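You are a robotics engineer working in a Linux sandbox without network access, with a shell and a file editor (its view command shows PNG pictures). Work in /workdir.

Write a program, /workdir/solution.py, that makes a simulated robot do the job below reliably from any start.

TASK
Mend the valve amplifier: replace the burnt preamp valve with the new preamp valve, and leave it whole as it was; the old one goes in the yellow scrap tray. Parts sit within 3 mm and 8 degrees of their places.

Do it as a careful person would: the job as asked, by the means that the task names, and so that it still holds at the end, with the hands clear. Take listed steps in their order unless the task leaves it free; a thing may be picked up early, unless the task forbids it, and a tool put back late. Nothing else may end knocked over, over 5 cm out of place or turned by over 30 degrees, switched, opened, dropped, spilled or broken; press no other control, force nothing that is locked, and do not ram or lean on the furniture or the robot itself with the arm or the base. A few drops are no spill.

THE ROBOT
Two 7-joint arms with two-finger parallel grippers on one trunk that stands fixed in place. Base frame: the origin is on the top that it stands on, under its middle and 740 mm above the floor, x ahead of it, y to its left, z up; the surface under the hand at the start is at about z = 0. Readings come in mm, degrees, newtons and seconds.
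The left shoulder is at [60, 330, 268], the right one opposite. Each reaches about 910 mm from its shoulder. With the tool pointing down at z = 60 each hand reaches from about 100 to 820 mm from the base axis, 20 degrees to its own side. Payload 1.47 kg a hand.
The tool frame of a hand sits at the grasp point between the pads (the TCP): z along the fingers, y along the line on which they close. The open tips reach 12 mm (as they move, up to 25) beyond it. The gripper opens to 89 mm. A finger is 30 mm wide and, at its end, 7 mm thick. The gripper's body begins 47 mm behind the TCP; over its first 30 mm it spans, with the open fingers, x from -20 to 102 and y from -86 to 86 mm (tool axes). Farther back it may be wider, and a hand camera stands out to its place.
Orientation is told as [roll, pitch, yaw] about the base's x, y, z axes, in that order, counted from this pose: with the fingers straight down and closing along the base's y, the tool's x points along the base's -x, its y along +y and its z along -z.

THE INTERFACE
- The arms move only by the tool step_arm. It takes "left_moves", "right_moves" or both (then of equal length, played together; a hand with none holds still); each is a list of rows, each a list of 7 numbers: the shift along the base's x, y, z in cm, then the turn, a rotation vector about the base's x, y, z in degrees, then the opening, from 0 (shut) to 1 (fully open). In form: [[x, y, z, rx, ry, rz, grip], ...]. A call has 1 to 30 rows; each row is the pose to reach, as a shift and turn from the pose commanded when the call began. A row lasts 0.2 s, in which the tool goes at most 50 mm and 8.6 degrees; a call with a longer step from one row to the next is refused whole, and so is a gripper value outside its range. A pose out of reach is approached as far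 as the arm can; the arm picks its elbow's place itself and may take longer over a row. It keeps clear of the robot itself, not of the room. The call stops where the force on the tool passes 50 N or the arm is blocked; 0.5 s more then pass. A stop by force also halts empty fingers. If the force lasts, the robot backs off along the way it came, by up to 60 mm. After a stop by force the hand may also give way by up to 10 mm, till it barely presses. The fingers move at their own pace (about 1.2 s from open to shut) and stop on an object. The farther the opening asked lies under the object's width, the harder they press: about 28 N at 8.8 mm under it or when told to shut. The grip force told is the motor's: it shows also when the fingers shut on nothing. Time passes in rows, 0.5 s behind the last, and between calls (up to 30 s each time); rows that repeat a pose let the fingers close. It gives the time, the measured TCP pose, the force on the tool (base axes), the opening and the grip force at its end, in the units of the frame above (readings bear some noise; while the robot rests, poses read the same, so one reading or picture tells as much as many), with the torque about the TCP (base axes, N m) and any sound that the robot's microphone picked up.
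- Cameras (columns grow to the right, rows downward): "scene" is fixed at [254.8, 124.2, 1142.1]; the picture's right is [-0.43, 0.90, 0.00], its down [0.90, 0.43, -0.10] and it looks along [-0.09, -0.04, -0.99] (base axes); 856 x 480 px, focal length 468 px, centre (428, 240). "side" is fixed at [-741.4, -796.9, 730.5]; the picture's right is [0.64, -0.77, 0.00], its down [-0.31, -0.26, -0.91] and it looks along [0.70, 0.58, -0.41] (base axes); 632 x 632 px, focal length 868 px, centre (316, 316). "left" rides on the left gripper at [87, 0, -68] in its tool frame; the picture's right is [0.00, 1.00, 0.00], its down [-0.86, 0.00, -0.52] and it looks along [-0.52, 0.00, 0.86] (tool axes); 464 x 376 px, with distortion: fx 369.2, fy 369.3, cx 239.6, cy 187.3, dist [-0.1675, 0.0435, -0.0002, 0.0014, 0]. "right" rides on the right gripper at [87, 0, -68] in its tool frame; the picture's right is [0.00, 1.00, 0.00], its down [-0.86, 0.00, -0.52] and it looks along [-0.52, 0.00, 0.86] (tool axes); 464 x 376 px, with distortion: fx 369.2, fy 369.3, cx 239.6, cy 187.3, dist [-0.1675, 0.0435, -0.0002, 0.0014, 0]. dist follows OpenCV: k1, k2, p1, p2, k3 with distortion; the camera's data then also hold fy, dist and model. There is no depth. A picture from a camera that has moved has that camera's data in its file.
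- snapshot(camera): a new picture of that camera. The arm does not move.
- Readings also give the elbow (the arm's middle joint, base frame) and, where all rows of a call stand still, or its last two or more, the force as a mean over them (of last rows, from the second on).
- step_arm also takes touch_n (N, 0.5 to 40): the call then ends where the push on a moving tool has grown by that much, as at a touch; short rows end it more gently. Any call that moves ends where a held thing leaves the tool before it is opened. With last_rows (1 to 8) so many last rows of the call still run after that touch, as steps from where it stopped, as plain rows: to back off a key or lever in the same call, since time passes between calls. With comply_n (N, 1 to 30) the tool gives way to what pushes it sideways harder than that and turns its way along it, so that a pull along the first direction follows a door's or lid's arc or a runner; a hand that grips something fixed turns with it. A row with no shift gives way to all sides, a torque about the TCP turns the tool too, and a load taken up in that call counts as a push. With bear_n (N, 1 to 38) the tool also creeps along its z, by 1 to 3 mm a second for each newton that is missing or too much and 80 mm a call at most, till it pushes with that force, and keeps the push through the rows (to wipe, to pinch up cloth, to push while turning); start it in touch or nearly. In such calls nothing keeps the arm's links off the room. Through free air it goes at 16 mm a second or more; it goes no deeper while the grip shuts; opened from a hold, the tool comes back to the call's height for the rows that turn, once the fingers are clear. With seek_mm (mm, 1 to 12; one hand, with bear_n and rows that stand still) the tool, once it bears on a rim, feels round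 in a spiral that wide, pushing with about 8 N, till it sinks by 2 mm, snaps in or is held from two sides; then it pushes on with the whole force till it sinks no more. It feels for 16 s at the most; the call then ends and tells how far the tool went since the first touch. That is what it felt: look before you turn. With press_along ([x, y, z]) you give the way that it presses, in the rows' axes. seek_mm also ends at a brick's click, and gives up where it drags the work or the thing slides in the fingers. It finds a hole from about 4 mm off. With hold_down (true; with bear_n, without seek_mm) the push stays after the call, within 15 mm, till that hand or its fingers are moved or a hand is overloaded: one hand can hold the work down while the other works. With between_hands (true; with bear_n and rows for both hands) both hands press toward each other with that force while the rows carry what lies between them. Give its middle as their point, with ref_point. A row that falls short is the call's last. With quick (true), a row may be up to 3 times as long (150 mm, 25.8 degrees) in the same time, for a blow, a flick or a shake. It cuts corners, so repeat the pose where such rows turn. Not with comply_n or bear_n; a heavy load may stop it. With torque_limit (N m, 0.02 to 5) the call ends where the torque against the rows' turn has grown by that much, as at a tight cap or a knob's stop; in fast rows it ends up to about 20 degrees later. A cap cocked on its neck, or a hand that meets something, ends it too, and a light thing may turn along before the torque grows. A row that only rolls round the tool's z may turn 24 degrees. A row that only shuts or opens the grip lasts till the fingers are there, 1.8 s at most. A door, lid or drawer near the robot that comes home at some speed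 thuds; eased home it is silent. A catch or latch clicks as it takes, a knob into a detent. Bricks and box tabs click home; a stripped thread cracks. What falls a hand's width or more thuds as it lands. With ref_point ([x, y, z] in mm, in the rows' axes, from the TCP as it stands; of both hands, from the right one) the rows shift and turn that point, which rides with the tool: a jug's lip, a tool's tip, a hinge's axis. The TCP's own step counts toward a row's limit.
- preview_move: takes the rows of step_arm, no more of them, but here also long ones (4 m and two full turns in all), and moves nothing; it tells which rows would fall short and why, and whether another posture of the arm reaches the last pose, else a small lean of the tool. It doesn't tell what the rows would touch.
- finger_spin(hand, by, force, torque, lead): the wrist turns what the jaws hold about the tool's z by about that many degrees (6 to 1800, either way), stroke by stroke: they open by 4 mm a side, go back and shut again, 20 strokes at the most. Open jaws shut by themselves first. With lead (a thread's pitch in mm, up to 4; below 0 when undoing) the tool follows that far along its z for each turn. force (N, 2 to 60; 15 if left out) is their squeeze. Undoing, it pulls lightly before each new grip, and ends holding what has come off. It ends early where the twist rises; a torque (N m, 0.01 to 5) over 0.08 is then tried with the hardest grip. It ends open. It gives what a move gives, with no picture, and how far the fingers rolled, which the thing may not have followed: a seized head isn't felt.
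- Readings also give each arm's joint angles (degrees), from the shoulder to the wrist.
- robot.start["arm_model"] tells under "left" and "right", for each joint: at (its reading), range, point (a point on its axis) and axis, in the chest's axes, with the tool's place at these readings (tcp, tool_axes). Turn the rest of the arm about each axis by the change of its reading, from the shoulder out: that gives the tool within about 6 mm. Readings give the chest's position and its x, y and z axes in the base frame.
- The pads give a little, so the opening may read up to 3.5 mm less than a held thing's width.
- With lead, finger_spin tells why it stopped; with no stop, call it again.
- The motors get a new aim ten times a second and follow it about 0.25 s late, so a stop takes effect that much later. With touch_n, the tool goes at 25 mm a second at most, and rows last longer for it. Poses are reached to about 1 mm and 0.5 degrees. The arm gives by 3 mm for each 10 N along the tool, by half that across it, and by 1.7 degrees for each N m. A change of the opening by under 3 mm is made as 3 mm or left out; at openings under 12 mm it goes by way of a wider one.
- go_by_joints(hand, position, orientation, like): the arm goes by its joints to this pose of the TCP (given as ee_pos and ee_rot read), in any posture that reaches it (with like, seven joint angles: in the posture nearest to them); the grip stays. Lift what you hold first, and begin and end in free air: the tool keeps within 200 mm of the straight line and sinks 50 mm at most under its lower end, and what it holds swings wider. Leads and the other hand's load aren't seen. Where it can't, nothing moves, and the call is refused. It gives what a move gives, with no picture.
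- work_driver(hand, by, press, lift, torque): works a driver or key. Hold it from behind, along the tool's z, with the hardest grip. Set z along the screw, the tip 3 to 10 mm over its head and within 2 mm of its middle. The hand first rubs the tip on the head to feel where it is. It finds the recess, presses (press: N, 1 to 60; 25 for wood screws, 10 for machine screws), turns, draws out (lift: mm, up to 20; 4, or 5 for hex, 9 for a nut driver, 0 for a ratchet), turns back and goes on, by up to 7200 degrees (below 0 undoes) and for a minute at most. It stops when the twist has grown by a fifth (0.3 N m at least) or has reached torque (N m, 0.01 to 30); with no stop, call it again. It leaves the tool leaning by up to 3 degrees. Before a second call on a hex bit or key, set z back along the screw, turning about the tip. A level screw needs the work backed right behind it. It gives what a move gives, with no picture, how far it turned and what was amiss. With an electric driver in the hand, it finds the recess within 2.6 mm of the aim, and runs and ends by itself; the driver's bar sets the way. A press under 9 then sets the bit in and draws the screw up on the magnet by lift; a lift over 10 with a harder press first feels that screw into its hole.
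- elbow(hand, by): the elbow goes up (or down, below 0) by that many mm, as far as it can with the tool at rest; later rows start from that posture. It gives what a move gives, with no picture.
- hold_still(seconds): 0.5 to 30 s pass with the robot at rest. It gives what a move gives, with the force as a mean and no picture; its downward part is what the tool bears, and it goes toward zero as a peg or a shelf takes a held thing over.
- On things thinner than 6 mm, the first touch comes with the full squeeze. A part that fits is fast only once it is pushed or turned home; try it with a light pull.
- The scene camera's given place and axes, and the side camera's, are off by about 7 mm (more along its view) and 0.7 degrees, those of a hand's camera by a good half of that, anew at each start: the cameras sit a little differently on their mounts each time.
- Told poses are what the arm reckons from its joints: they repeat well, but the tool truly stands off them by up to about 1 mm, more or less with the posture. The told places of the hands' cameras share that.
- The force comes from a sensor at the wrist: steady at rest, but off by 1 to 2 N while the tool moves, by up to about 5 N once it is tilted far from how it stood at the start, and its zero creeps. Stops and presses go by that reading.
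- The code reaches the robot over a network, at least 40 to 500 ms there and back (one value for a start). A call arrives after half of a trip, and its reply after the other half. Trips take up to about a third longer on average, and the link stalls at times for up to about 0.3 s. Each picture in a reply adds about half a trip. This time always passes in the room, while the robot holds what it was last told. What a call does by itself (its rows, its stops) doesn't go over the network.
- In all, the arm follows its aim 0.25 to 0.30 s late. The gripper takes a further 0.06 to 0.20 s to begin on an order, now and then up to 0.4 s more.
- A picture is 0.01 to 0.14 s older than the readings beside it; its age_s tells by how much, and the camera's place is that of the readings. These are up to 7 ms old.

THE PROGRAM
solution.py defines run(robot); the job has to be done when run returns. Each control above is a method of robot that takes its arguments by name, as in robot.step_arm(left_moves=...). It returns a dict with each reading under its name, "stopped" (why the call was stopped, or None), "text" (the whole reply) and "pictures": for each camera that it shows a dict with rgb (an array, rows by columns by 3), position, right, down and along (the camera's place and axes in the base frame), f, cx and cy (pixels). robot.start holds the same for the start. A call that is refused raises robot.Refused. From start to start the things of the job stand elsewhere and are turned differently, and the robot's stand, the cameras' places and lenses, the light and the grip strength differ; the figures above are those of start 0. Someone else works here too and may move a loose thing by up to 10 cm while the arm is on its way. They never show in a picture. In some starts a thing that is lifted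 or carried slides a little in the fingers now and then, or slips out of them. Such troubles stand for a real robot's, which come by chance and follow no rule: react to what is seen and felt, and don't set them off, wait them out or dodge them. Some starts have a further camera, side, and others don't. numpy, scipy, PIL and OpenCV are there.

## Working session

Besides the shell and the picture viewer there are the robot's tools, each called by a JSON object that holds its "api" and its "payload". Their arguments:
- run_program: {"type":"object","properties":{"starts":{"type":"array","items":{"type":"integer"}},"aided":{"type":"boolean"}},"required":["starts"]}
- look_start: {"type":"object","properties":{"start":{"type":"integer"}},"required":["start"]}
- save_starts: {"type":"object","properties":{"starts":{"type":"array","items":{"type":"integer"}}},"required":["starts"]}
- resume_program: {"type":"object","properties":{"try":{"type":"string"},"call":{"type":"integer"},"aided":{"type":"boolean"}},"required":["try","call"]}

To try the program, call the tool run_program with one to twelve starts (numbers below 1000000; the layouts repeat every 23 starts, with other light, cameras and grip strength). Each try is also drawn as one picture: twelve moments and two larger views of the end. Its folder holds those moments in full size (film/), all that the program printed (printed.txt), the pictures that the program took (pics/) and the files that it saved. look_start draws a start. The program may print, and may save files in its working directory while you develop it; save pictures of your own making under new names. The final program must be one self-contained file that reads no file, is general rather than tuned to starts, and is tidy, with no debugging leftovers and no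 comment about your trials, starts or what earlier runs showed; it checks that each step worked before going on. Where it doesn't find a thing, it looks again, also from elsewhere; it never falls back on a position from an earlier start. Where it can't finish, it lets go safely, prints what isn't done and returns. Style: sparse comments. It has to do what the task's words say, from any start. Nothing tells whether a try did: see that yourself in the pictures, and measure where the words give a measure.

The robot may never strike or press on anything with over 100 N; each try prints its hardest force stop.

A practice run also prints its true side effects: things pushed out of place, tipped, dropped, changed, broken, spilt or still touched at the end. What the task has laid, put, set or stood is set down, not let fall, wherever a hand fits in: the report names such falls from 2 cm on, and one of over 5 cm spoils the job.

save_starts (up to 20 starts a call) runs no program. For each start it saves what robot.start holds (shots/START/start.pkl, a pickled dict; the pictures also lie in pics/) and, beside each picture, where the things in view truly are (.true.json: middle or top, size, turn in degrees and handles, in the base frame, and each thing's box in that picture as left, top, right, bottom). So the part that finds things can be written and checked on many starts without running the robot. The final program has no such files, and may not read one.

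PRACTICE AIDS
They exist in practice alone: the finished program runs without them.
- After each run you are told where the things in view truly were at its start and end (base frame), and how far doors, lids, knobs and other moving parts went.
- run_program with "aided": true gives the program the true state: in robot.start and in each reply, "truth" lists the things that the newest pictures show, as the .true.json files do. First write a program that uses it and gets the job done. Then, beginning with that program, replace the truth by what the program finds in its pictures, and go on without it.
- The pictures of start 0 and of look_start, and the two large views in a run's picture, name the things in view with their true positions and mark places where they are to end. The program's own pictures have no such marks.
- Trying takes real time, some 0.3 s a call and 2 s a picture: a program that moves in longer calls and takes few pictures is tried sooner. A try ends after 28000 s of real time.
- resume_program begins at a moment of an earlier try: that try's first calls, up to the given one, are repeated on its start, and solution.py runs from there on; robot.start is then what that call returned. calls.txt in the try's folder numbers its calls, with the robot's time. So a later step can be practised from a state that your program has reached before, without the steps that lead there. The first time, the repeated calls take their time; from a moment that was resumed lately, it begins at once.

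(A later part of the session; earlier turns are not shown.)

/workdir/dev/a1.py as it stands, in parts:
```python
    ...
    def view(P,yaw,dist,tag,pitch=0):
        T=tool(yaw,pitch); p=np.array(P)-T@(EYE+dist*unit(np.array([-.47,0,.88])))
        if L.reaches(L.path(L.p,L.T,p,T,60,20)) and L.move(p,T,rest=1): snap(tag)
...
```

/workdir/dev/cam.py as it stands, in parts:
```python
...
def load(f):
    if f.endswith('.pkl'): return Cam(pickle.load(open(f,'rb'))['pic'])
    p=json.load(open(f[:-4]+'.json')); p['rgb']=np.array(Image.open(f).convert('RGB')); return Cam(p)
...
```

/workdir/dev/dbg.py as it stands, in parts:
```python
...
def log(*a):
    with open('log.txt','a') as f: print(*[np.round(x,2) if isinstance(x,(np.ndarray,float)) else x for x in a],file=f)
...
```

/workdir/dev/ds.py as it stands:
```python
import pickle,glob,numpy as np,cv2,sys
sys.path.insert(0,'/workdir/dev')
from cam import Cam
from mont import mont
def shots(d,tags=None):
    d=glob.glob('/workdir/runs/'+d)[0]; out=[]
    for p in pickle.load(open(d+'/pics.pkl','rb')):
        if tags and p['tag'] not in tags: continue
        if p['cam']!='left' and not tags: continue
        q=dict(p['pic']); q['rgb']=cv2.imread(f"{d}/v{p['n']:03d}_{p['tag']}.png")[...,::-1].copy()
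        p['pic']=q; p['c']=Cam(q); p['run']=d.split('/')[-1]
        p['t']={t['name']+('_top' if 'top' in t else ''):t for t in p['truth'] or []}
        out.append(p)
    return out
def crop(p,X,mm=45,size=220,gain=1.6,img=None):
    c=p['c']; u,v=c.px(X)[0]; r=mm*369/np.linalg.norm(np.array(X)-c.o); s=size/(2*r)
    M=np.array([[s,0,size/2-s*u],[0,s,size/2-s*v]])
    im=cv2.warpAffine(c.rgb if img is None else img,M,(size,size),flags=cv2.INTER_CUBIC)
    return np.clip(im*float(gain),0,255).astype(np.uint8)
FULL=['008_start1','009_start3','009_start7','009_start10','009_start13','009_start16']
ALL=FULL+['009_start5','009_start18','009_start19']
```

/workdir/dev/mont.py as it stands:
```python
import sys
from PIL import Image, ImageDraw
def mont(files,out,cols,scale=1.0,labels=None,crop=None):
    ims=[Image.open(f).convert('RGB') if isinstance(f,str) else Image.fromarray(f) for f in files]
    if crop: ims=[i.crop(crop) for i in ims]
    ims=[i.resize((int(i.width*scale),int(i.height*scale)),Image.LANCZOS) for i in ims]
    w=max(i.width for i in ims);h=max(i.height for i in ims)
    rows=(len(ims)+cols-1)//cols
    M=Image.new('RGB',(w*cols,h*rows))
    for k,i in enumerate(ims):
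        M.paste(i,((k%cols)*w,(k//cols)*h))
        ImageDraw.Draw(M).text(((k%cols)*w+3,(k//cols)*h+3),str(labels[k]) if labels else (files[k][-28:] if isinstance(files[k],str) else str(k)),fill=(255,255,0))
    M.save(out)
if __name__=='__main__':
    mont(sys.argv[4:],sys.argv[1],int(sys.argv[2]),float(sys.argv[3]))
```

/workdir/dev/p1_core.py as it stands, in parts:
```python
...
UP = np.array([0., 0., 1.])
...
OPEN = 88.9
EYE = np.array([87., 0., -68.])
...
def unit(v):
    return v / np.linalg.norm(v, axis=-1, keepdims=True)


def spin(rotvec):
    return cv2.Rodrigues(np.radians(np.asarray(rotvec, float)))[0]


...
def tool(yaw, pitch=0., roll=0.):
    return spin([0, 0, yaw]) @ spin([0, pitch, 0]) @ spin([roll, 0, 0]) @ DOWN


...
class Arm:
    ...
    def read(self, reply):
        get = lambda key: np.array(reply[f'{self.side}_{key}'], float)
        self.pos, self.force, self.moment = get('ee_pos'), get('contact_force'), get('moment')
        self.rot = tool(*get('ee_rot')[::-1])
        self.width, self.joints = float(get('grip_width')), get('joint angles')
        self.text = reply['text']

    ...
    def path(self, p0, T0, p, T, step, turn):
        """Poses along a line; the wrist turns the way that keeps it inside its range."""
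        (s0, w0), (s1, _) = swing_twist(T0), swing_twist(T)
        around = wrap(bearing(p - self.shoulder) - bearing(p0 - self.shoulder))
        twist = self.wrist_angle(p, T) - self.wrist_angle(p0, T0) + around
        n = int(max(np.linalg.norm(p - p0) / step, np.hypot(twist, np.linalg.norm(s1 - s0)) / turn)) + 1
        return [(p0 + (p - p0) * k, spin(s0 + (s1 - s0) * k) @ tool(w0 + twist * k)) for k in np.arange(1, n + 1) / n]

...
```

View /tmp/m1.png

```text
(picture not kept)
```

```bash
cd /workdir; python3 - <<'E'
import sys; sys.path.insert(0,'dev')
from ds import *
ims=[]
S=shots('009_start16')
for n,box in ((17,(0,236,140,376)),(17,(324,236,464,376)),(155,(60,226,210,376)),(155,(270,226,420,376)),(165,(165,226,315,376)),(78,(60,226,210,376))):
    p=[p for p in S if p['n']==n][0]
    im=p['c'].rgb[box[1]:box[3],box[0]:box[2]]
    im=(255*(im/255.)**.55).astype(np.uint8)
    ims.append(cv2.resize(im,(560,560),interpolation=cv2.INTER_CUBIC))
mont(ims,'/tmp/m1.png',3,1)
print({k:v for k,v in S[0]['pic'].items() if k!='rgb'})
E
```

```text
{'position': array([325.5, -12.6, 468.5]), 'right': array([-0.5011, -0.8654, -0.001 ]), 'down': array([-0.7406,  0.4283,  0.5177]), 'along': array([-0.4477,  0.2602, -0.8555]), 'f': 369.2, 'cx': 239.6, 'cy': 187.3, 'fy': 369.3, 'dist': array([-0.1675,  0.0435, -0.0002,  0.0014,  0.    ]), 'model': 'radial', 'age_s': 0.103}
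```

View /tmp/m1.png

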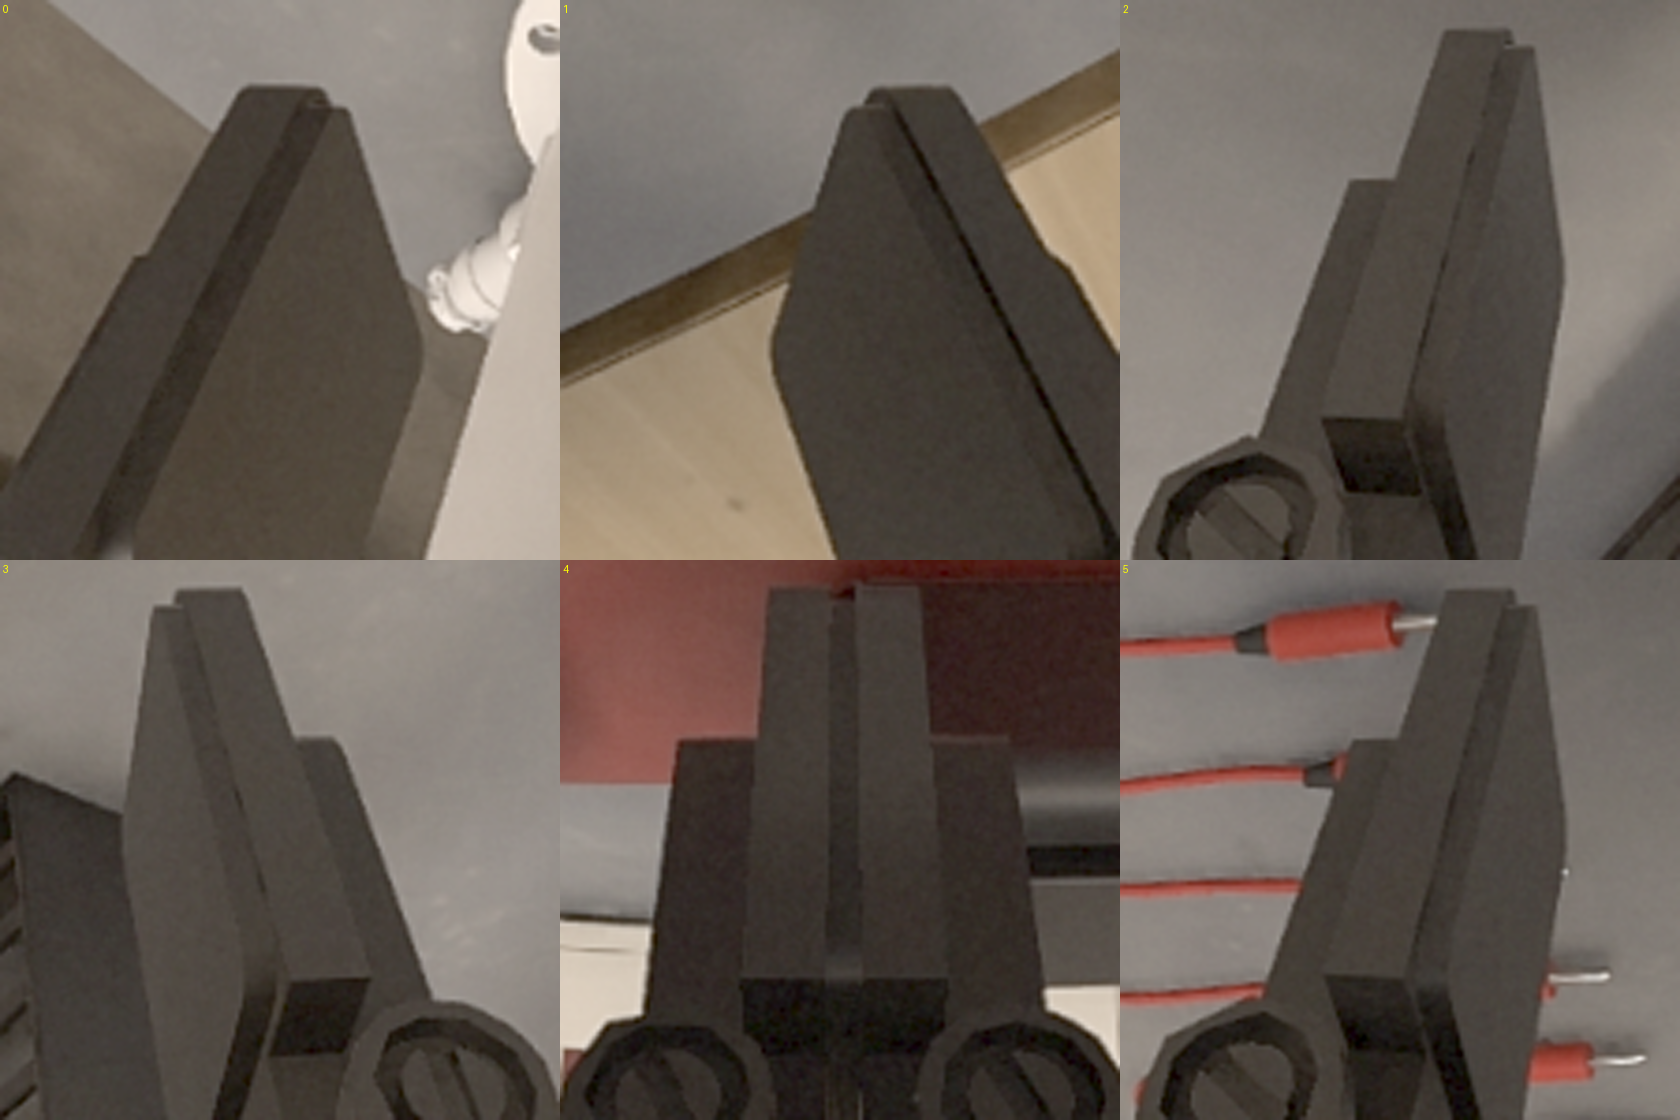

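```bash
cd /workdir; cat > dev/p2_view.py <<'E'


def line(a, b, n=10):
    return np.linspace(np.array(a, float), np.array(b, float), n)


def frame(axis):
    """Axes, as columns, whose z is the given direction."""
    across = unit(np.cross([.31, .95, 0], axis) + [1e-6, 0, 0])
    return np.c_[across, np.cross(axis, across), axis]


def circle(centre, axis, radius, n=28):
    angle = np.arange(n) * 2 * np.pi / n
    return centre + radius * np.c_[np.cos(angle), np.sin(angle)] @ frame(axis)[:, :2].T


def sample(image, uv):
    flat = np.float32(uv).reshape(-1, 1, 2)
    parts = [cv2.remap(image, flat[i:i + 32000], None, cv2.INTER_LINEAR, borderMode=cv2.BORDER_CONSTANT)
             for i in range(0, len(flat), 32000)]
    return np.concatenate(parts).reshape(uv.shape[:-1] + image.shape[2:])


def tip_reach(opening):
    return np.interp(opening, [0, 20, 42, 65, OPEN], [25.3, 25.6, 24.2, 20, 12])


def hand_boxes(opening):
    """The hand as boxes (low corner, high corner) in tool axes; the first six are the fingers."""
    y, z = opening / 2, tip_reach(opening)
    finger = [([-16, y, z - 42], [16, y + 7.5, z]), ([-9, y, z - 45], [9, y + 13, z - 12]),
              ([-21, y + 3, z - 58], [21, y + 22, z - 36])]
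    links = [([-19, y + 3, z - 66], [19, y + 34, z - 52]), ([-19, 10, -68], [19, y + 46, z - 64])]
    mirror = lambda boxes: [([a[0], -b[1], a[2]], [b[0], -a[1], b[2]]) for a, b in boxes]
    body = [([-25, -55, -110], [25, 55, -47]), ([-38, -45, -230], [45, 45, -75]), ([-58, -18, -125], [0, 18, -85]),
            ([40, -20, -115], [75, 20, -85]), ([75, -16, -105], [113, 16, -68])]
    return np.array(finger + mirror(finger) + links + mirror(links) + body, float)


def box_points(low, high, step):
    axes = [np.linspace(a, b, int((b - a) / step) + 2) for a, b in zip(low, high)]
    return np.stack(np.meshgrid(*axes), -1).reshape(-1, 3)


class View:
    """A hand-camera picture; mount is the camera's place and axes in tool axes, as told and as measured."""

    def __init__(self, picture, told, mount, opening):
        self.K = np.array([[picture['f'], 0, picture['cx']], [0, picture.get('fy', picture['f']), picture['cy']], [0, 0, 1]])
        self.dist = np.array(picture.get('dist', np.zeros(5)), float)
        self.T = np.array([picture[key] for key in ('right', 'down', 'along')]).T @ told[1].T
        self.p = picture['position'] - self.T @ told[0]
        self.eye, self.axes = self.p + self.T @ mount[0], self.T @ mount[1]
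        self.rgb = cv2.GaussianBlur(np.float32(picture['rgb']), (0, 0), .7)
        self.clear = np.ones(self.rgb.shape[:2], np.float32)
        for low, high in hand_boxes(opening)[:6]:
            corners = self.pixel(self.p + box_points(low, high, 15) @ self.T.T)
            cv2.fillConvexPoly(self.clear, cv2.convexHull(np.int32(corners.round())), 0)
        self.clear = cv2.erode(self.clear, np.ones((5, 5)), borderValue=0)

    def pixel(self, points):
        x, y, z = np.moveaxis((points - self.eye) @ self.axes, -1, 0)
        x, y = x / np.maximum(z, 1), y / np.maximum(z, 1)
        k1, k2, p1, p2, k3 = self.dist
        r = np.minimum(x * x + y * y, 1.2)
        scale = 1 + r * (k1 + r * (k2 + r * k3)) + 2 * (p1 * y + p2 * x)
        return np.stack([x * scale + p2 * r, y * scale + p1 * r], -1) * self.K.diagonal()[:2] + self.K[:2, 2]

    def on_plane(self, uv, z):
        flat = cv2.undistortPoints(np.float64(uv).reshape(-1, 1, 2), self.K, self.dist)[:, 0]
        rays = np.c_[flat, np.ones(len(flat))] @ self.axes.T
        return self.eye + rays * (z - self.eye[2]) / np.minimum(rays[:, 2:], -.05)

    def edges(self, uv, sign, reach):
        """The strongest edge across each point of a curve; sign says which side is lighter, if known."""
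        normals = unit(np.gradient(uv, axis=0))[:, ::-1] * [1, -1]
        steps = np.arange(-reach - 1, reach + 1.1, .5)
        across = uv[:, None] + steps[:, None] * normals[:, None]
        profile = np.sqrt(sample(self.rgb, across))
        change = profile[:, 2:] - profile[:, :-2]
        strength = sign * change @ [.3, .5, .2] if sign else np.sqrt((change ** 2).mean(-1))
        best = strength[:, 1:-1].argmax(1) + 1
        before, peak, after = (strength[np.arange(len(uv)), best + i] for i in (-1, 0, 1))
        shift = steps[best + 1] + np.clip((after - before) / 4 / np.maximum(2 * peak - before - after, 1e-6), -.3, .3)
        seen = sample(self.clear, across[:, 2:-2]).min(1) > .5
        weight = np.clip(peak / .3 - .25, 0, 1) * (peak >= np.maximum(before, after))
        return normals, uv + shift[:, None] * normals, weight * seen, seen


def fit(views, outline, guess, spread, reaches=(7, 4, 2, 2)):
    """Pulls a model's outline onto the edges in the pictures; also tells the share of it that met an edge."""
    guess = x = np.array(guess, float)
    trace = lambda x: [(view, view.pixel(points), sign) for view in views for points, sign in outline(x, view)]
    for reach in reaches:
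        found = [view.edges(uv, sign, reach) for view, uv, sign in trace(x)]
        normals, targets, weights, seen = map(np.concatenate, zip(*found))
        gaps = lambda x: ((np.concatenate([uv for _, uv, _ in trace(x)]) - targets) * normals).sum(1)
        misfit = lambda x: np.r_[gaps(x) * weights, (x - guess) / spread * .5]
        x = optimize.least_squares(misfit, x, loss='cauchy', f_scale=reach / 4, x_scale=spread, max_nfev=12).x
    return x, (weights * (abs(gaps(x)) < 1)).sum() / max(seen.sum(), len(seen) / 2)
E
cat >> dev/ds.py <<'E'
import os
def lib(*parts):
    g={}
    exec(''.join(open(f'/workdir/dev/{p}.py').read() for p in parts),g); return g
def told_of(d):
    n=int(d.split('start')[1]); s=pickle.load(open(f'/workdir/shots/{n}/start.pkl','rb')); return s
def draw(view,curves,gain=1.5,scale=2,col=(0,255,0)):
    im=cv2.resize(np.clip(view.rgb*gain,0,255).astype(np.uint8),None,fx=scale,fy=scale,interpolation=cv2.INTER_CUBIC)
    for pts in curves:
        for u,v in view.pixel(pts):
            if abs(u)<2000 and abs(v)<2000: cv2.circle(im,(int((u+.5)*scale*16-8),int((v+.5)*scale*16-8)),16,col,-1,cv2.LINE_AA,4)
    return im
E
python3 - <<'E'
import sys; sys.path.insert(0,'dev')
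from ds import *
globals().update(lib('p1_core','p2_view'))
np.set_printoptions(precision=2,suppress=True,linewidth=200)
for n in range(6):
    s=pickle.load(open(f'shots/{n}/start.pkl','rb')); p=s['pictures']['left']
    T=tool(*s['left_ee_rot'][::-1]); 
    A=T.T@np.array([p[k] for k in('right','down','along')]).T
    print(n,T.T@(p['position']-np.array(s['left_ee_pos'])),A.T.ravel(),p['f'],p['cx'],p['cy'],p['rgb'].shape,s['left_grip_width'])
s=pickle.load(open(f'shots/0/start.pkl','rb'))
import json
for t in json.load(open(glob.glob('shots/0/*/*left.true.json')[0])) if glob.glob('shots/0/*/*left.true.json') else []: pass
S=shots('009_start16')
seen={}
for p in S:
    for k,t in p['t'].items(): seen.setdefault(k,t)
for k,t in seen.items():
    if 'plug' not in k and 'lead' not in k: print({a:b for a,b in t.items() if a not in('box',)})
E
```

```text
0 [ 86.98  -0.82 -67.75] [ 0.    1.    0.   -0.86  0.   -0.52 -0.52 -0.    0.86] 369.2 239.6 187.3 (376, 464, 3) 88.9
1 [ 87.5  -0.4 -68. ] [ 0.    1.   -0.   -0.86 -0.   -0.52 -0.52  0.    0.86] 369.2 239.6 187.3 (376, 464, 3) 88.8
2 [ 85.8    0.37 -68.2 ] [-0.    1.   -0.   -0.86 -0.   -0.52 -0.52  0.    0.86] 369.2 239.6 187.3 (376, 464, 3) 88.9
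3 [ 86.98   0.88 -68.05] [ 0.    1.    0.   -0.86  0.   -0.52 -0.52 -0.    0.86] 369.2 239.6 187.3 (376, 464, 3) 88.8
4 [ 85.88  -0.3  -68.35] [ 0.    1.    0.   -0.86  0.   -0.52 -0.52  0.    0.86] 369.2 239.6 187.3 (376, 464, 3) 88.9
5 [ 87.2  -0.7 -67.9] [-0.    1.    0.   -0.86 -0.   -0.52 -0.52 -0.    0.86] 369.2 239.6 187.3 (376, 464, 3) 88.8
{'name': 'new preamp valve', 'centre': [156.0, -268.0, 27.0], 'size': [21.0, 21.0, 54.0], 'yaw': -16.0, 'tilt': 0, 'foot_top_z': [0.0, 54.0]}
{'name': 'power valve', 'centre': [135.0, 20.0, 100.0], 'size': [21.0, 21.0, 77.0], 'yaw': -90.0, 'tilt': 0, 'foot_top_z': [62.0, 139.0]}
{'name': 'rectifier valve', 'centre': [135.0, -36.0, 96.0], 'size': [21.0, 21.0, 69.0], 'yaw': -90.0, 'tilt': 0, 'foot_top_z': [62.0, 131.0]}
{'name': 'valve shield', 'centre': [135.0, 76.0, 89.0], 'size': [26.0, 26.0, 57.0], 'yaw': -90.0, 'tilt': 0, 'foot_top_z': [60.0, 117.0]}
{'name': 'valve cage', 'centre': [135.0, 20.0, 115.0], 'size': [222.0, 66.0, 110.0], 'yaw': -90.0, 'tilt': 0, 'foot_top_z': [60.0, 170.0]}
{'name': 'yellow scrap tray', 'top': [265.0, -332.0, 4.0], 'size': [90.0, 120.0], 'yaw': 90.0}
{'name': 'valve amplifier', 'centre': [158.0, 20.0, 59.0], 'size': [280.0, 158.0, 118.0], 'yaw': -90.0, 'tilt': 0, 'foot_top_z': [0.0, 118.0]}
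{'name': 'amplifier leaflet', 'centre': [456.0, 192.0, 133.0], 'size': [420.0, 193.0, 265.0], 'yaw': -95.0, 'tilt': 0, 'foot_top_z': [0.0, 265.0]}
{'name': 'spare valve board', 'centre': [100.0, -210.0, 11.0], 'size': [100.0, 90.0, 21.0], 'yaw': -90.0, 'tilt': 0, 'foot_top_z': [0.0, 21.0]}
{'name': 'yellow scrap tray', 'centre': [265.0, -332.0, 13.0], 'size': [100.0, 130.0, 26.0], 'yaw': -90.0, 'tilt': 0, 'foot_top_z': [0.0, 26.0]}
{'name': 'burnt preamp valve', 'centre': [135.0, 76.0, 89.0], 'size': [21.0, 21.0, 54.0], 'yaw': -90.0, 'tilt': 0, 'foot_top_z': [62.0, 116.0]}
```

```bash
cd /workdir; python3 - <<'E'
import sys; sys.path.insert(0,'dev')
from ds import *
globals().update(lib('p1_core','p2_view'))
np.set_printoptions(precision=3,suppress=True,linewidth=200)
for d in FULL:
    E=[];A=[]
    for p in shots(d):
        T=tool(*p['rot'][::-1]); q=p['pic']
        E.append(T.T@(q['position']-np.array(p['pos']))); A.append(T.T@np.array([q[k] for k in('right','down','along')]).T)
    E=np.array(E);A=np.array(A)
    print(d,E.mean(0),E.std(0),A.mean(0).T.ravel(),A.std(0).max())
S=shots('009_start16')
for p in S[8:26]:
    q=p['pic']; A=np.array([[0,1,0],[-.8562,0,-.5166],[-.5166,0,.8562]]).T
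    T=np.array([q[k] for k in('right','down','along')]).T@A.T
    print(p['n'],p['tag'],p['pos'],q['position']-T@EYE)
E
```

```text
008_start1 [ 86.599   0.115 -68.101] [0.801 0.754 0.158] [-0.     1.     0.    -0.856 -0.    -0.517 -0.517 -0.     0.856] 0.0016872752019918373
009_start3 [ 86.503   0.189 -68.012] [0.698 0.775 0.185] [ 0.     1.     0.    -0.856  0.001 -0.517 -0.517 -0.     0.856] 0.0015449860656413879
009_start7 [ 86.493  -0.202 -68.008] [0.556 0.532 0.337] [-0.001  1.     0.    -0.856 -0.    -0.517 -0.517 -0.001  0.856] 0.00103191143250778
009_start10 [ 86.775  -0.042 -67.999] [0.584 0.58  0.204] [-0.001  1.    -0.    -0.856 -0.001 -0.517 -0.517 -0.001  0.856] 0.0008841786865150181
009_start13 [ 86.53    0.223 -68.012] [0.569 0.634 0.207] [-0.001  1.     0.    -0.856 -0.001 -0.517 -0.517 -0.001  0.856] 0.0007068309283448374
009_start16 [ 86.282  -0.242 -68.056] [0.787 0.645 0.224] [-0.     1.    -0.    -0.856 -0.001 -0.517 -0.517  0.     0.856] 0.0011610302674899796
33 cage [124.0, 16.2, 284.6] [125.504  17.008 284.684]
36 preclose [135.5, 20.2, 178.8] [136.53   21.378 178.838]
38 cagegrip [135.2, 20.3, 178.7] [136.268  21.168 178.834]
41 cageup [135.0, 20.7, 279.7] [136.085  21.868 279.643]
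46 cageup [190.0, 600.3, 124.6] [190.93  601.105 124.76 ]
50 cagepark [190.1, 599.2, 230.1] [190.883 600.264 230.254]
56 open [151.7, 63.1, 196.4] [151.961  63.792 196.56 ]
59 open [135.1, 58.9, 178.3] [136.141  60.078 178.534]
62 open [127.4, 66.1, 178.4] [128.787  66.417 178.255]
64 shieldover [135.1, 76.1, 150.5] [136.481  76.469 150.441]
66 preclose [135.2, 76.1, 112.5] [136.393  76.807 112.069]
68 shieldgrip [135.2, 76.2, 112.3] [136.41   76.736 112.188]
71 shieldup [134.4, 76.5, 200.1] [135.71   76.965 200.288]
78 shieldpark [279.9, 449.9, 130.2] [280.741 451.264 130.211]
83 oldover [135.1, 76.7, 150.7] [136.458  77.192 150.608]
85 preclose [134.9, 76.0, 110.5] [136.431  76.711 110.386]
87 oldgrip [134.9, 76.0, 110.4] [136.341  76.744 110.19 ]
90 oldup [134.7, 76.1, 200.7] [136.17   76.504 200.637]
```

```bash
cd /workdir; python3 - <<'E'
import re
s=open('dev/p2_view.py').read()
s=s.replace('''    """A hand-camera picture; mount is the camera's place and axes in tool axes, as told and as measured."""

    def __init__(self, picture, told, mount, opening):''','''    """A hand-camera picture, taken at the tool pose p, T; mount is the camera's place and axes on the tool."""

    def __init__(self, picture, p, T, mount, opening):''')
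s=s.replace('''        self.T = np.array([picture[key] for key in ('right', 'down', 'along')]).T @ told[1].T
        self.p = picture['position'] - self.T @ told[0]
        self.eye, self.axes = self.p + self.T @ mount[0], self.T @ mount[1]
''','''        self.p, self.T, self.opening = p, T, opening
        self.eye, self.axes = p + T @ mount[0], T @ mount[1]
''')
open('dev/p2_view.py','w').write(s)
E
cat >> dev/ds.py <<'E'
TOLD=(np.array([86.5,0,-68.]),np.array([[0,1,0],[-.8560,0,-.5170],[-.5170,0,.8560]]).T)
def view_of(g,p,mount=TOLD):
    q=p['pic']; T=np.array([q[k] for k in('right','down','along')]).T@TOLD[1].T
    return g['View'](q,np.array(p['pos'],float),T,mount,p['w'])
E
cat > /tmp/cal1.py <<'E'
import sys; sys.path.insert(0,'dev')
from ds import *
g=lib('p1_core','p2_view'); globals().update(g)
np.set_printoptions(precision=2,suppress=True,linewidth=200)
ims=[]
for d in FULL:
    S=shots(d); C=np.array([p for p in S if 'power valve' in p['t']][0]['t']['power valve']['centre'])*[1,1,0]
    for p in S:
        if p['n']>100: break
        v=view_of(g,p)
        if p['tag'] in('open','shieldover'):
            out=lambda x,v:[(circle(x[:3]*[1,1,0]+[0,0,117],UP,x[2]),-1),(circle(x[:3]*[1,1,0]+[0,0,117],UP,x[3]),1)]
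            c=C+[0,56,0]
            x,q=fit([v],out,[c[0],c[1],13,6],[5,5,.5,.5],reaches=(10,7,4,2,2))
            print(d,p['tag'],int(p['rot'][2]),x-[*c[:2],0,0],round(q,2))
            if d in FULL[:2]: ims.append(draw(v,[a for a,b in out(x,v)],scale=1))
mont(ims,'/tmp/m1.png',4,1)
E
python3 /tmp/cal1.py
```

```text
008_start1 open 169 [ 2.44 -2.81 10.72  6.87] 0.26
008_start1 open 90 [-0.35  0.13  9.56  7.8 ] 0.2
008_start1 open 0 [ 3.13  2.93 12.34  4.42] 0.29
008_start1 shieldover 0 [ 1.72 -0.49 10.57  7.71] 0.27
009_start3 open 170 [ 1.51  0.87 14.76  4.57] 0.23
009_start3 open 89 [ 1.17 -1.38 13.38  4.29] 0.2
009_start3 open 0 [ 0.16  2.05 16.33  4.94] 0.24
009_start3 shieldover 0 [-0.76 -2.13 14.9   4.5 ] 0.21
009_start7 open 170 [ 0.96 -1.46 14.28 13.07] 0.55
009_start7 open 89 [ 2.33  2.82 13.49  8.34] 0.17
009_start7 open 0 [ 4.41 -0.5  13.01  5.46] 0.09
009_start7 shieldover 0 [-2.26  0.25 17.85  1.76] 0.53
009_start10 open 169 [ 2.3  -2.35 11.1   6.72] 0.24
009_start10 open 90 [-1.86 -0.89 11.15  7.09] 0.22
009_start10 open 0 [ 3.52  1.88 12.34  6.13] 0.24
009_start10 shieldover 0 [ 1.42  1.1  10.41  7.71] 0.2
009_start13 open 170 [ 2.46 -1.65 13.08  1.6 ] 0.55
009_start13 open 89 [ 0.78  3.59 20.34  8.25] 0.22
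009_start13 open 0 [-1.89  0.38 16.56  1.7 ] 0.55
009_start13 shieldover 0 [-0.61  1.86 15.39  3.37] 0.23
009_start16 open 169 [ 1.9  -0.36 13.6   1.69] 0.55
009_start16 open 90 [-0.56 -2.08 13.53  1.7 ] 0.5
009_start16 open 0 [-2.1   0.36 17.33  1.77] 0.54
009_start16 shieldover 0 [ 4.16 -0.11 12.46  6.53] 0.09
```

View /tmp/m1.png

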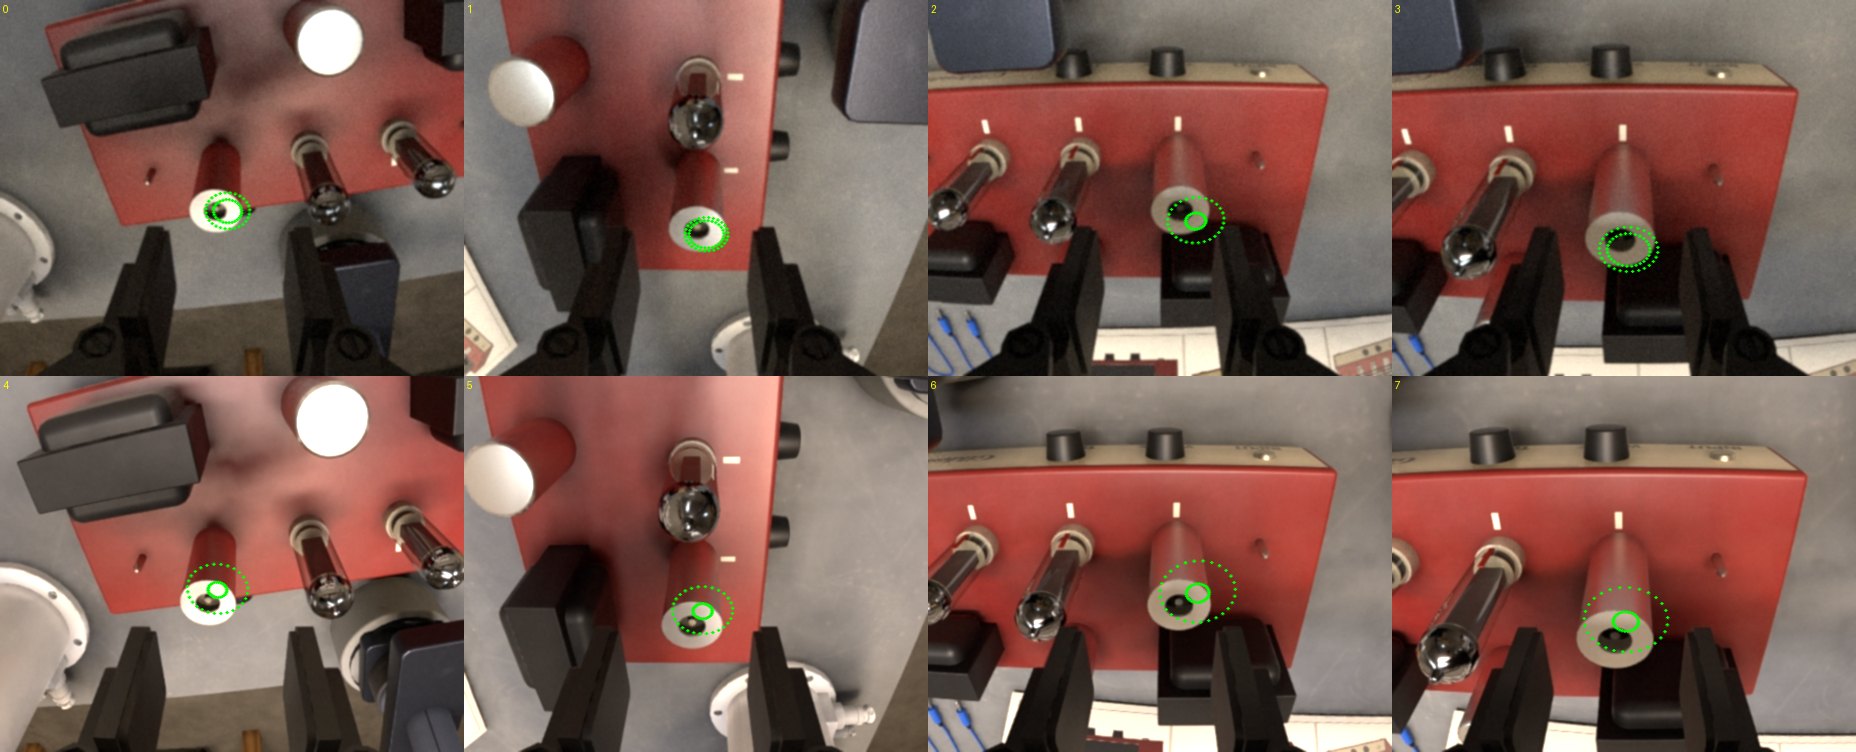

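```bash
cd /workdir; sed -i 's/UP,x\[2\]),-1)/UP,x[2]),1)/; s/UP,x\[3\]),1)/UP,x[3]),-1)/; s/reaches=(10,7,4,2,2)/reaches=(14,10,7,4,2,2)/' /tmp/cal1.py; python3 /tmp/cal1.py
```

```text
008_start1 open 169 [ 3.52  3.07 12.71  4.98] 1.0
008_start1 open 90 [ 3.84 -2.75 12.58  5.07] 1.0
008_start1 open 0 [-2.19 -3.9  12.71  5.07] 0.98
008_start1 shieldover 0 [-2.78 -3.39 12.5   5.12] 1.0
009_start3 open 170 [ 0.13  4.06  7.63 11.77] 0.27
009_start3 open 89 [ 6.07  7.27 14.04  5.93] 0.93
009_start3 open 0 [ 7.16 -5.82 14.16  5.93] 0.96
009_start3 shieldover 0 [ 5.41 -2.82 10.47  1.58] 0.43
009_start7 open 170 [ 1.03 -1.47 13.06  5.47] 1.0
009_start7 open 89 [-0.49 -1.33 13.01  5.58] 0.93
009_start7 open 0 [-0.28  0.15 13.06  5.6 ] 1.0
009_start7 shieldover 0 [ 0.14  0.32 13.05  5.66] 1.0
009_start10 open 169 [ 1.02  3.71 12.87  5.36] 1.0
009_start10 open 90 [ 3.97 -0.24 12.79  5.37] 0.96
009_start10 open 0 [-0.06 -4.25 12.83  5.35] 1.0
009_start10 shieldover 0 [-0.32 -3.77 12.77  5.47] 1.0
009_start13 open 170 [ 0.94 -1.28 12.62  5.26] 1.0
009_start13 open 89 [-0.87 -1.01 12.63  5.3 ] 1.0
009_start13 open 0 [ 0.04  0.73 12.74  5.39] 1.0
009_start13 shieldover 0 [-0.65  1.1  12.61  5.42] 1.0
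009_start16 open 169 [ 0.19  0.08 13.36  5.6 ] 1.0
009_start16 open 90 [-0.59 -0.07 13.37  5.65] 0.96
009_start16 open 0 [ 0.    0.72 13.44  5.79] 0.98
009_start16 shieldover 0 [ 0.35  0.53 13.52  5.87] 1.0
```

```bash
cd /workdir; cat > /tmp/cal2.py <<'E'
import sys; sys.path.insert(0,'dev')
from ds import *
import pickle
g=lib('p1_core','p2_view'); globals().update(g)
np.set_printoptions(precision=2,suppress=True,linewidth=200)
def coarse(v,c,ro,ri,span=14):
    G=np.stack(np.meshgrid(np.arange(-span,span+1,1.),np.arange(-span,span+1,1.),[0.]),-1).reshape(-1,3)+c
    L=np.log(v.rgb[...,1]+8)
    m=lambda r: sample(L,v.pixel(G[:,None]+circle(0,UP,r,16))).mean(1)
    s=m(ro-1.3)-m(ro+1.3)+(m(ri+1.3)-m(ri-1.3) if ri else 0)
    return G[s.argmax()]
obs=[]; ims=[]
for k,d in enumerate(FULL):
    S=shots(d); C=np.array([p for p in S if 'power valve' in p['t']][0]['t']['power valve']['centre'])*[1,1,0]
    for p in S:
        v=view_of(g,p); items=[]
        if p['n']<100 and (p['tag'] in('open','shieldover')): items.append(('shield',C+[0,56,117],13,5.5))
        if p['tag']=='oldup': items.append(('socket',C+[0,56,68],10.5,6))
        if p['tag'] in('cage','open','survey','shieldover','oldover','seated'): items.append(('cap',C+[73,-9,113],14,0))
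        for name,c,ro,ri in items:
            if sample(v.clear,v.pixel(circle(c,UP,ro+3))).mean()<.95: continue
            c=coarse(v,c,ro,ri)
            out=lambda x,v:[(circle([x[0],x[1],c[2]],UP,x[2]),1)]+([(circle([x[0],x[1],c[2]],UP,x[3]),-1)] if ri else [])
            x,q=fit([v],out,[c[0],c[1],ro,ri],[5,5,1.5,1.5],reaches=(5,4,2,2))
            if q<.85: print('bad',d,p['n'],name,q); continue
            pts=[v.pixel(a) for a,b in out(x,v)]
            obs.append((k,name,C,p['pos'],v.T,p['pic'],pts,p['w'],p['n']))
            if name!='shield' and k<2: print(d,p['n'],name,x-[*C[:2],0,0],q)
pickle.dump(obs,open('/tmp/obs.pkl','wb'))
E
python3 /tmp/cal2.py
cat > /tmp/cal3.py <<'E'
import sys; sys.path.insert(0,'dev')
from ds import *
import pickle
g=lib('p1_core','p2_view'); globals().update(g)
np.set_printoptions(precision=2,suppress=True,linewidth=200)
obs=pickle.load(open('/tmp/obs.pkl','rb'))
V=[View(o[5],np.array(o[3]),o[4],TOLD,o[7]) for o in obs]
g0=np.array([117,13,5.5, 68,10.5,6, 73,-9,113,14.]); gs=np.array([.4,.2,2, 2,2,2, 5,5,5,3.])
def mount(m): return TOLD[0]+m[:3], spin(m[3:6])@TOLD[1]
def res(x):
    G=x[:10]; R=x[10:].reshape(6,9); r=[(G-g0)/gs,(R/[4,4,4,.4,.4,.4,.7,.7,.5]).ravel()]
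    for o,v in zip(obs,V):
        m=mount(R[o[0]]); v.eye,v.axes=v.p+R[o[0],6:]+v.T@m[0],v.T@m[1]
        c,rad={'shield':(o[2]+[0,56,G[0]],G[1:3]),'socket':(o[2]+[0,56,G[3]],G[4:6]),'cap':(o[2]+G[6:9],G[9:])}[o[1]]
        for uv,rr in zip(o[6],rad):
            P=v.on_plane(uv[::4],c[2]); r.append((np.linalg.norm(P-c,axis=1)-rr)/.6)
    return np.concatenate(r)
s=optimize.least_squares(res,np.r_[g0,np.zeros(54)],loss='soft_l1')
print(s.x[:10]); print(s.x[10:].reshape(6,9)); print(np.std(s.fun[64:])*.6)
pickle.dump(s.x[10:].reshape(6,9),open('/tmp/mounts.pkl','wb'))
E
python3 /tmp/cal3.py
```

```text
008_start1 6 cap [76.56 -3.49 13.81  0.  ] 1.0
008_start1 32 cap [67.94 -2.4  13.73  0.  ] 1.0
008_start1 35 cap [72.62 -3.74 13.32  0.  ] 1.0
008_start1 38 cap [73.79 -9.03 13.79  0.  ] 0.8928571428571429
008_start1 41 cap [ 68.1  -11.65  13.75   0.  ] 0.9378034954979305
bad 008_start1 66 cap 0.7248180820828392
008_start1 95 socket [-0.97 52.5  11.17  5.88] 1.0
009_start3 6 cap [71.26 -0.55 14.29  0.  ] 1.0
009_start3 32 cap [65.39 -9.88 14.26  0.  ] 1.0
009_start3 35 cap [70.31 -2.12 13.98  0.  ] 1.0
bad 009_start3 38 cap 0.8214285714285714
009_start3 41 cap [ 79.06 -14.68  14.76   0.  ] 0.9468708605993362
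bad 009_start3 67 cap 0.8103662159131921
009_start3 98 socket [ 5.07 49.05 11.92  6.61] 1.0
bad 009_start7 59 cap 0.010202373777117048
bad 009_start10 67 cap 0.1078095308939616
bad 009_start13 41 cap 0.7346936521076021
bad 009_start13 67 cap 0.09227779933384486
bad 009_start16 59 cap 0.08827567446059076
[117.    13.1    5.5   68.36  11.32   6.3   71.4   -7.81 111.44  13.92]
[[ 1.81  3.25 -4.93 -0.28 -0.26  0.07 -0.3  -0.23  0.04]
 [-0.38  4.62  8.49 -0.21  0.27 -0.28 -0.18  0.65 -0.06]
 [-0.49 -1.09  0.63 -0.16 -0.16  0.07 -0.44  0.73 -0.01]
 [ 2.02  3.15 -2.   -0.23 -0.2  -0.19 -0.04  0.03  0.03]
 [ 3.55 -1.62 -4.24  0.14 -0.3  -0.46 -0.39 -0.07  0.04]
 [-2.58 -0.55  3.6  -0.13 -0.07  0.06  0.04 -0.13 -0.04]]
0.24357406545431737
```

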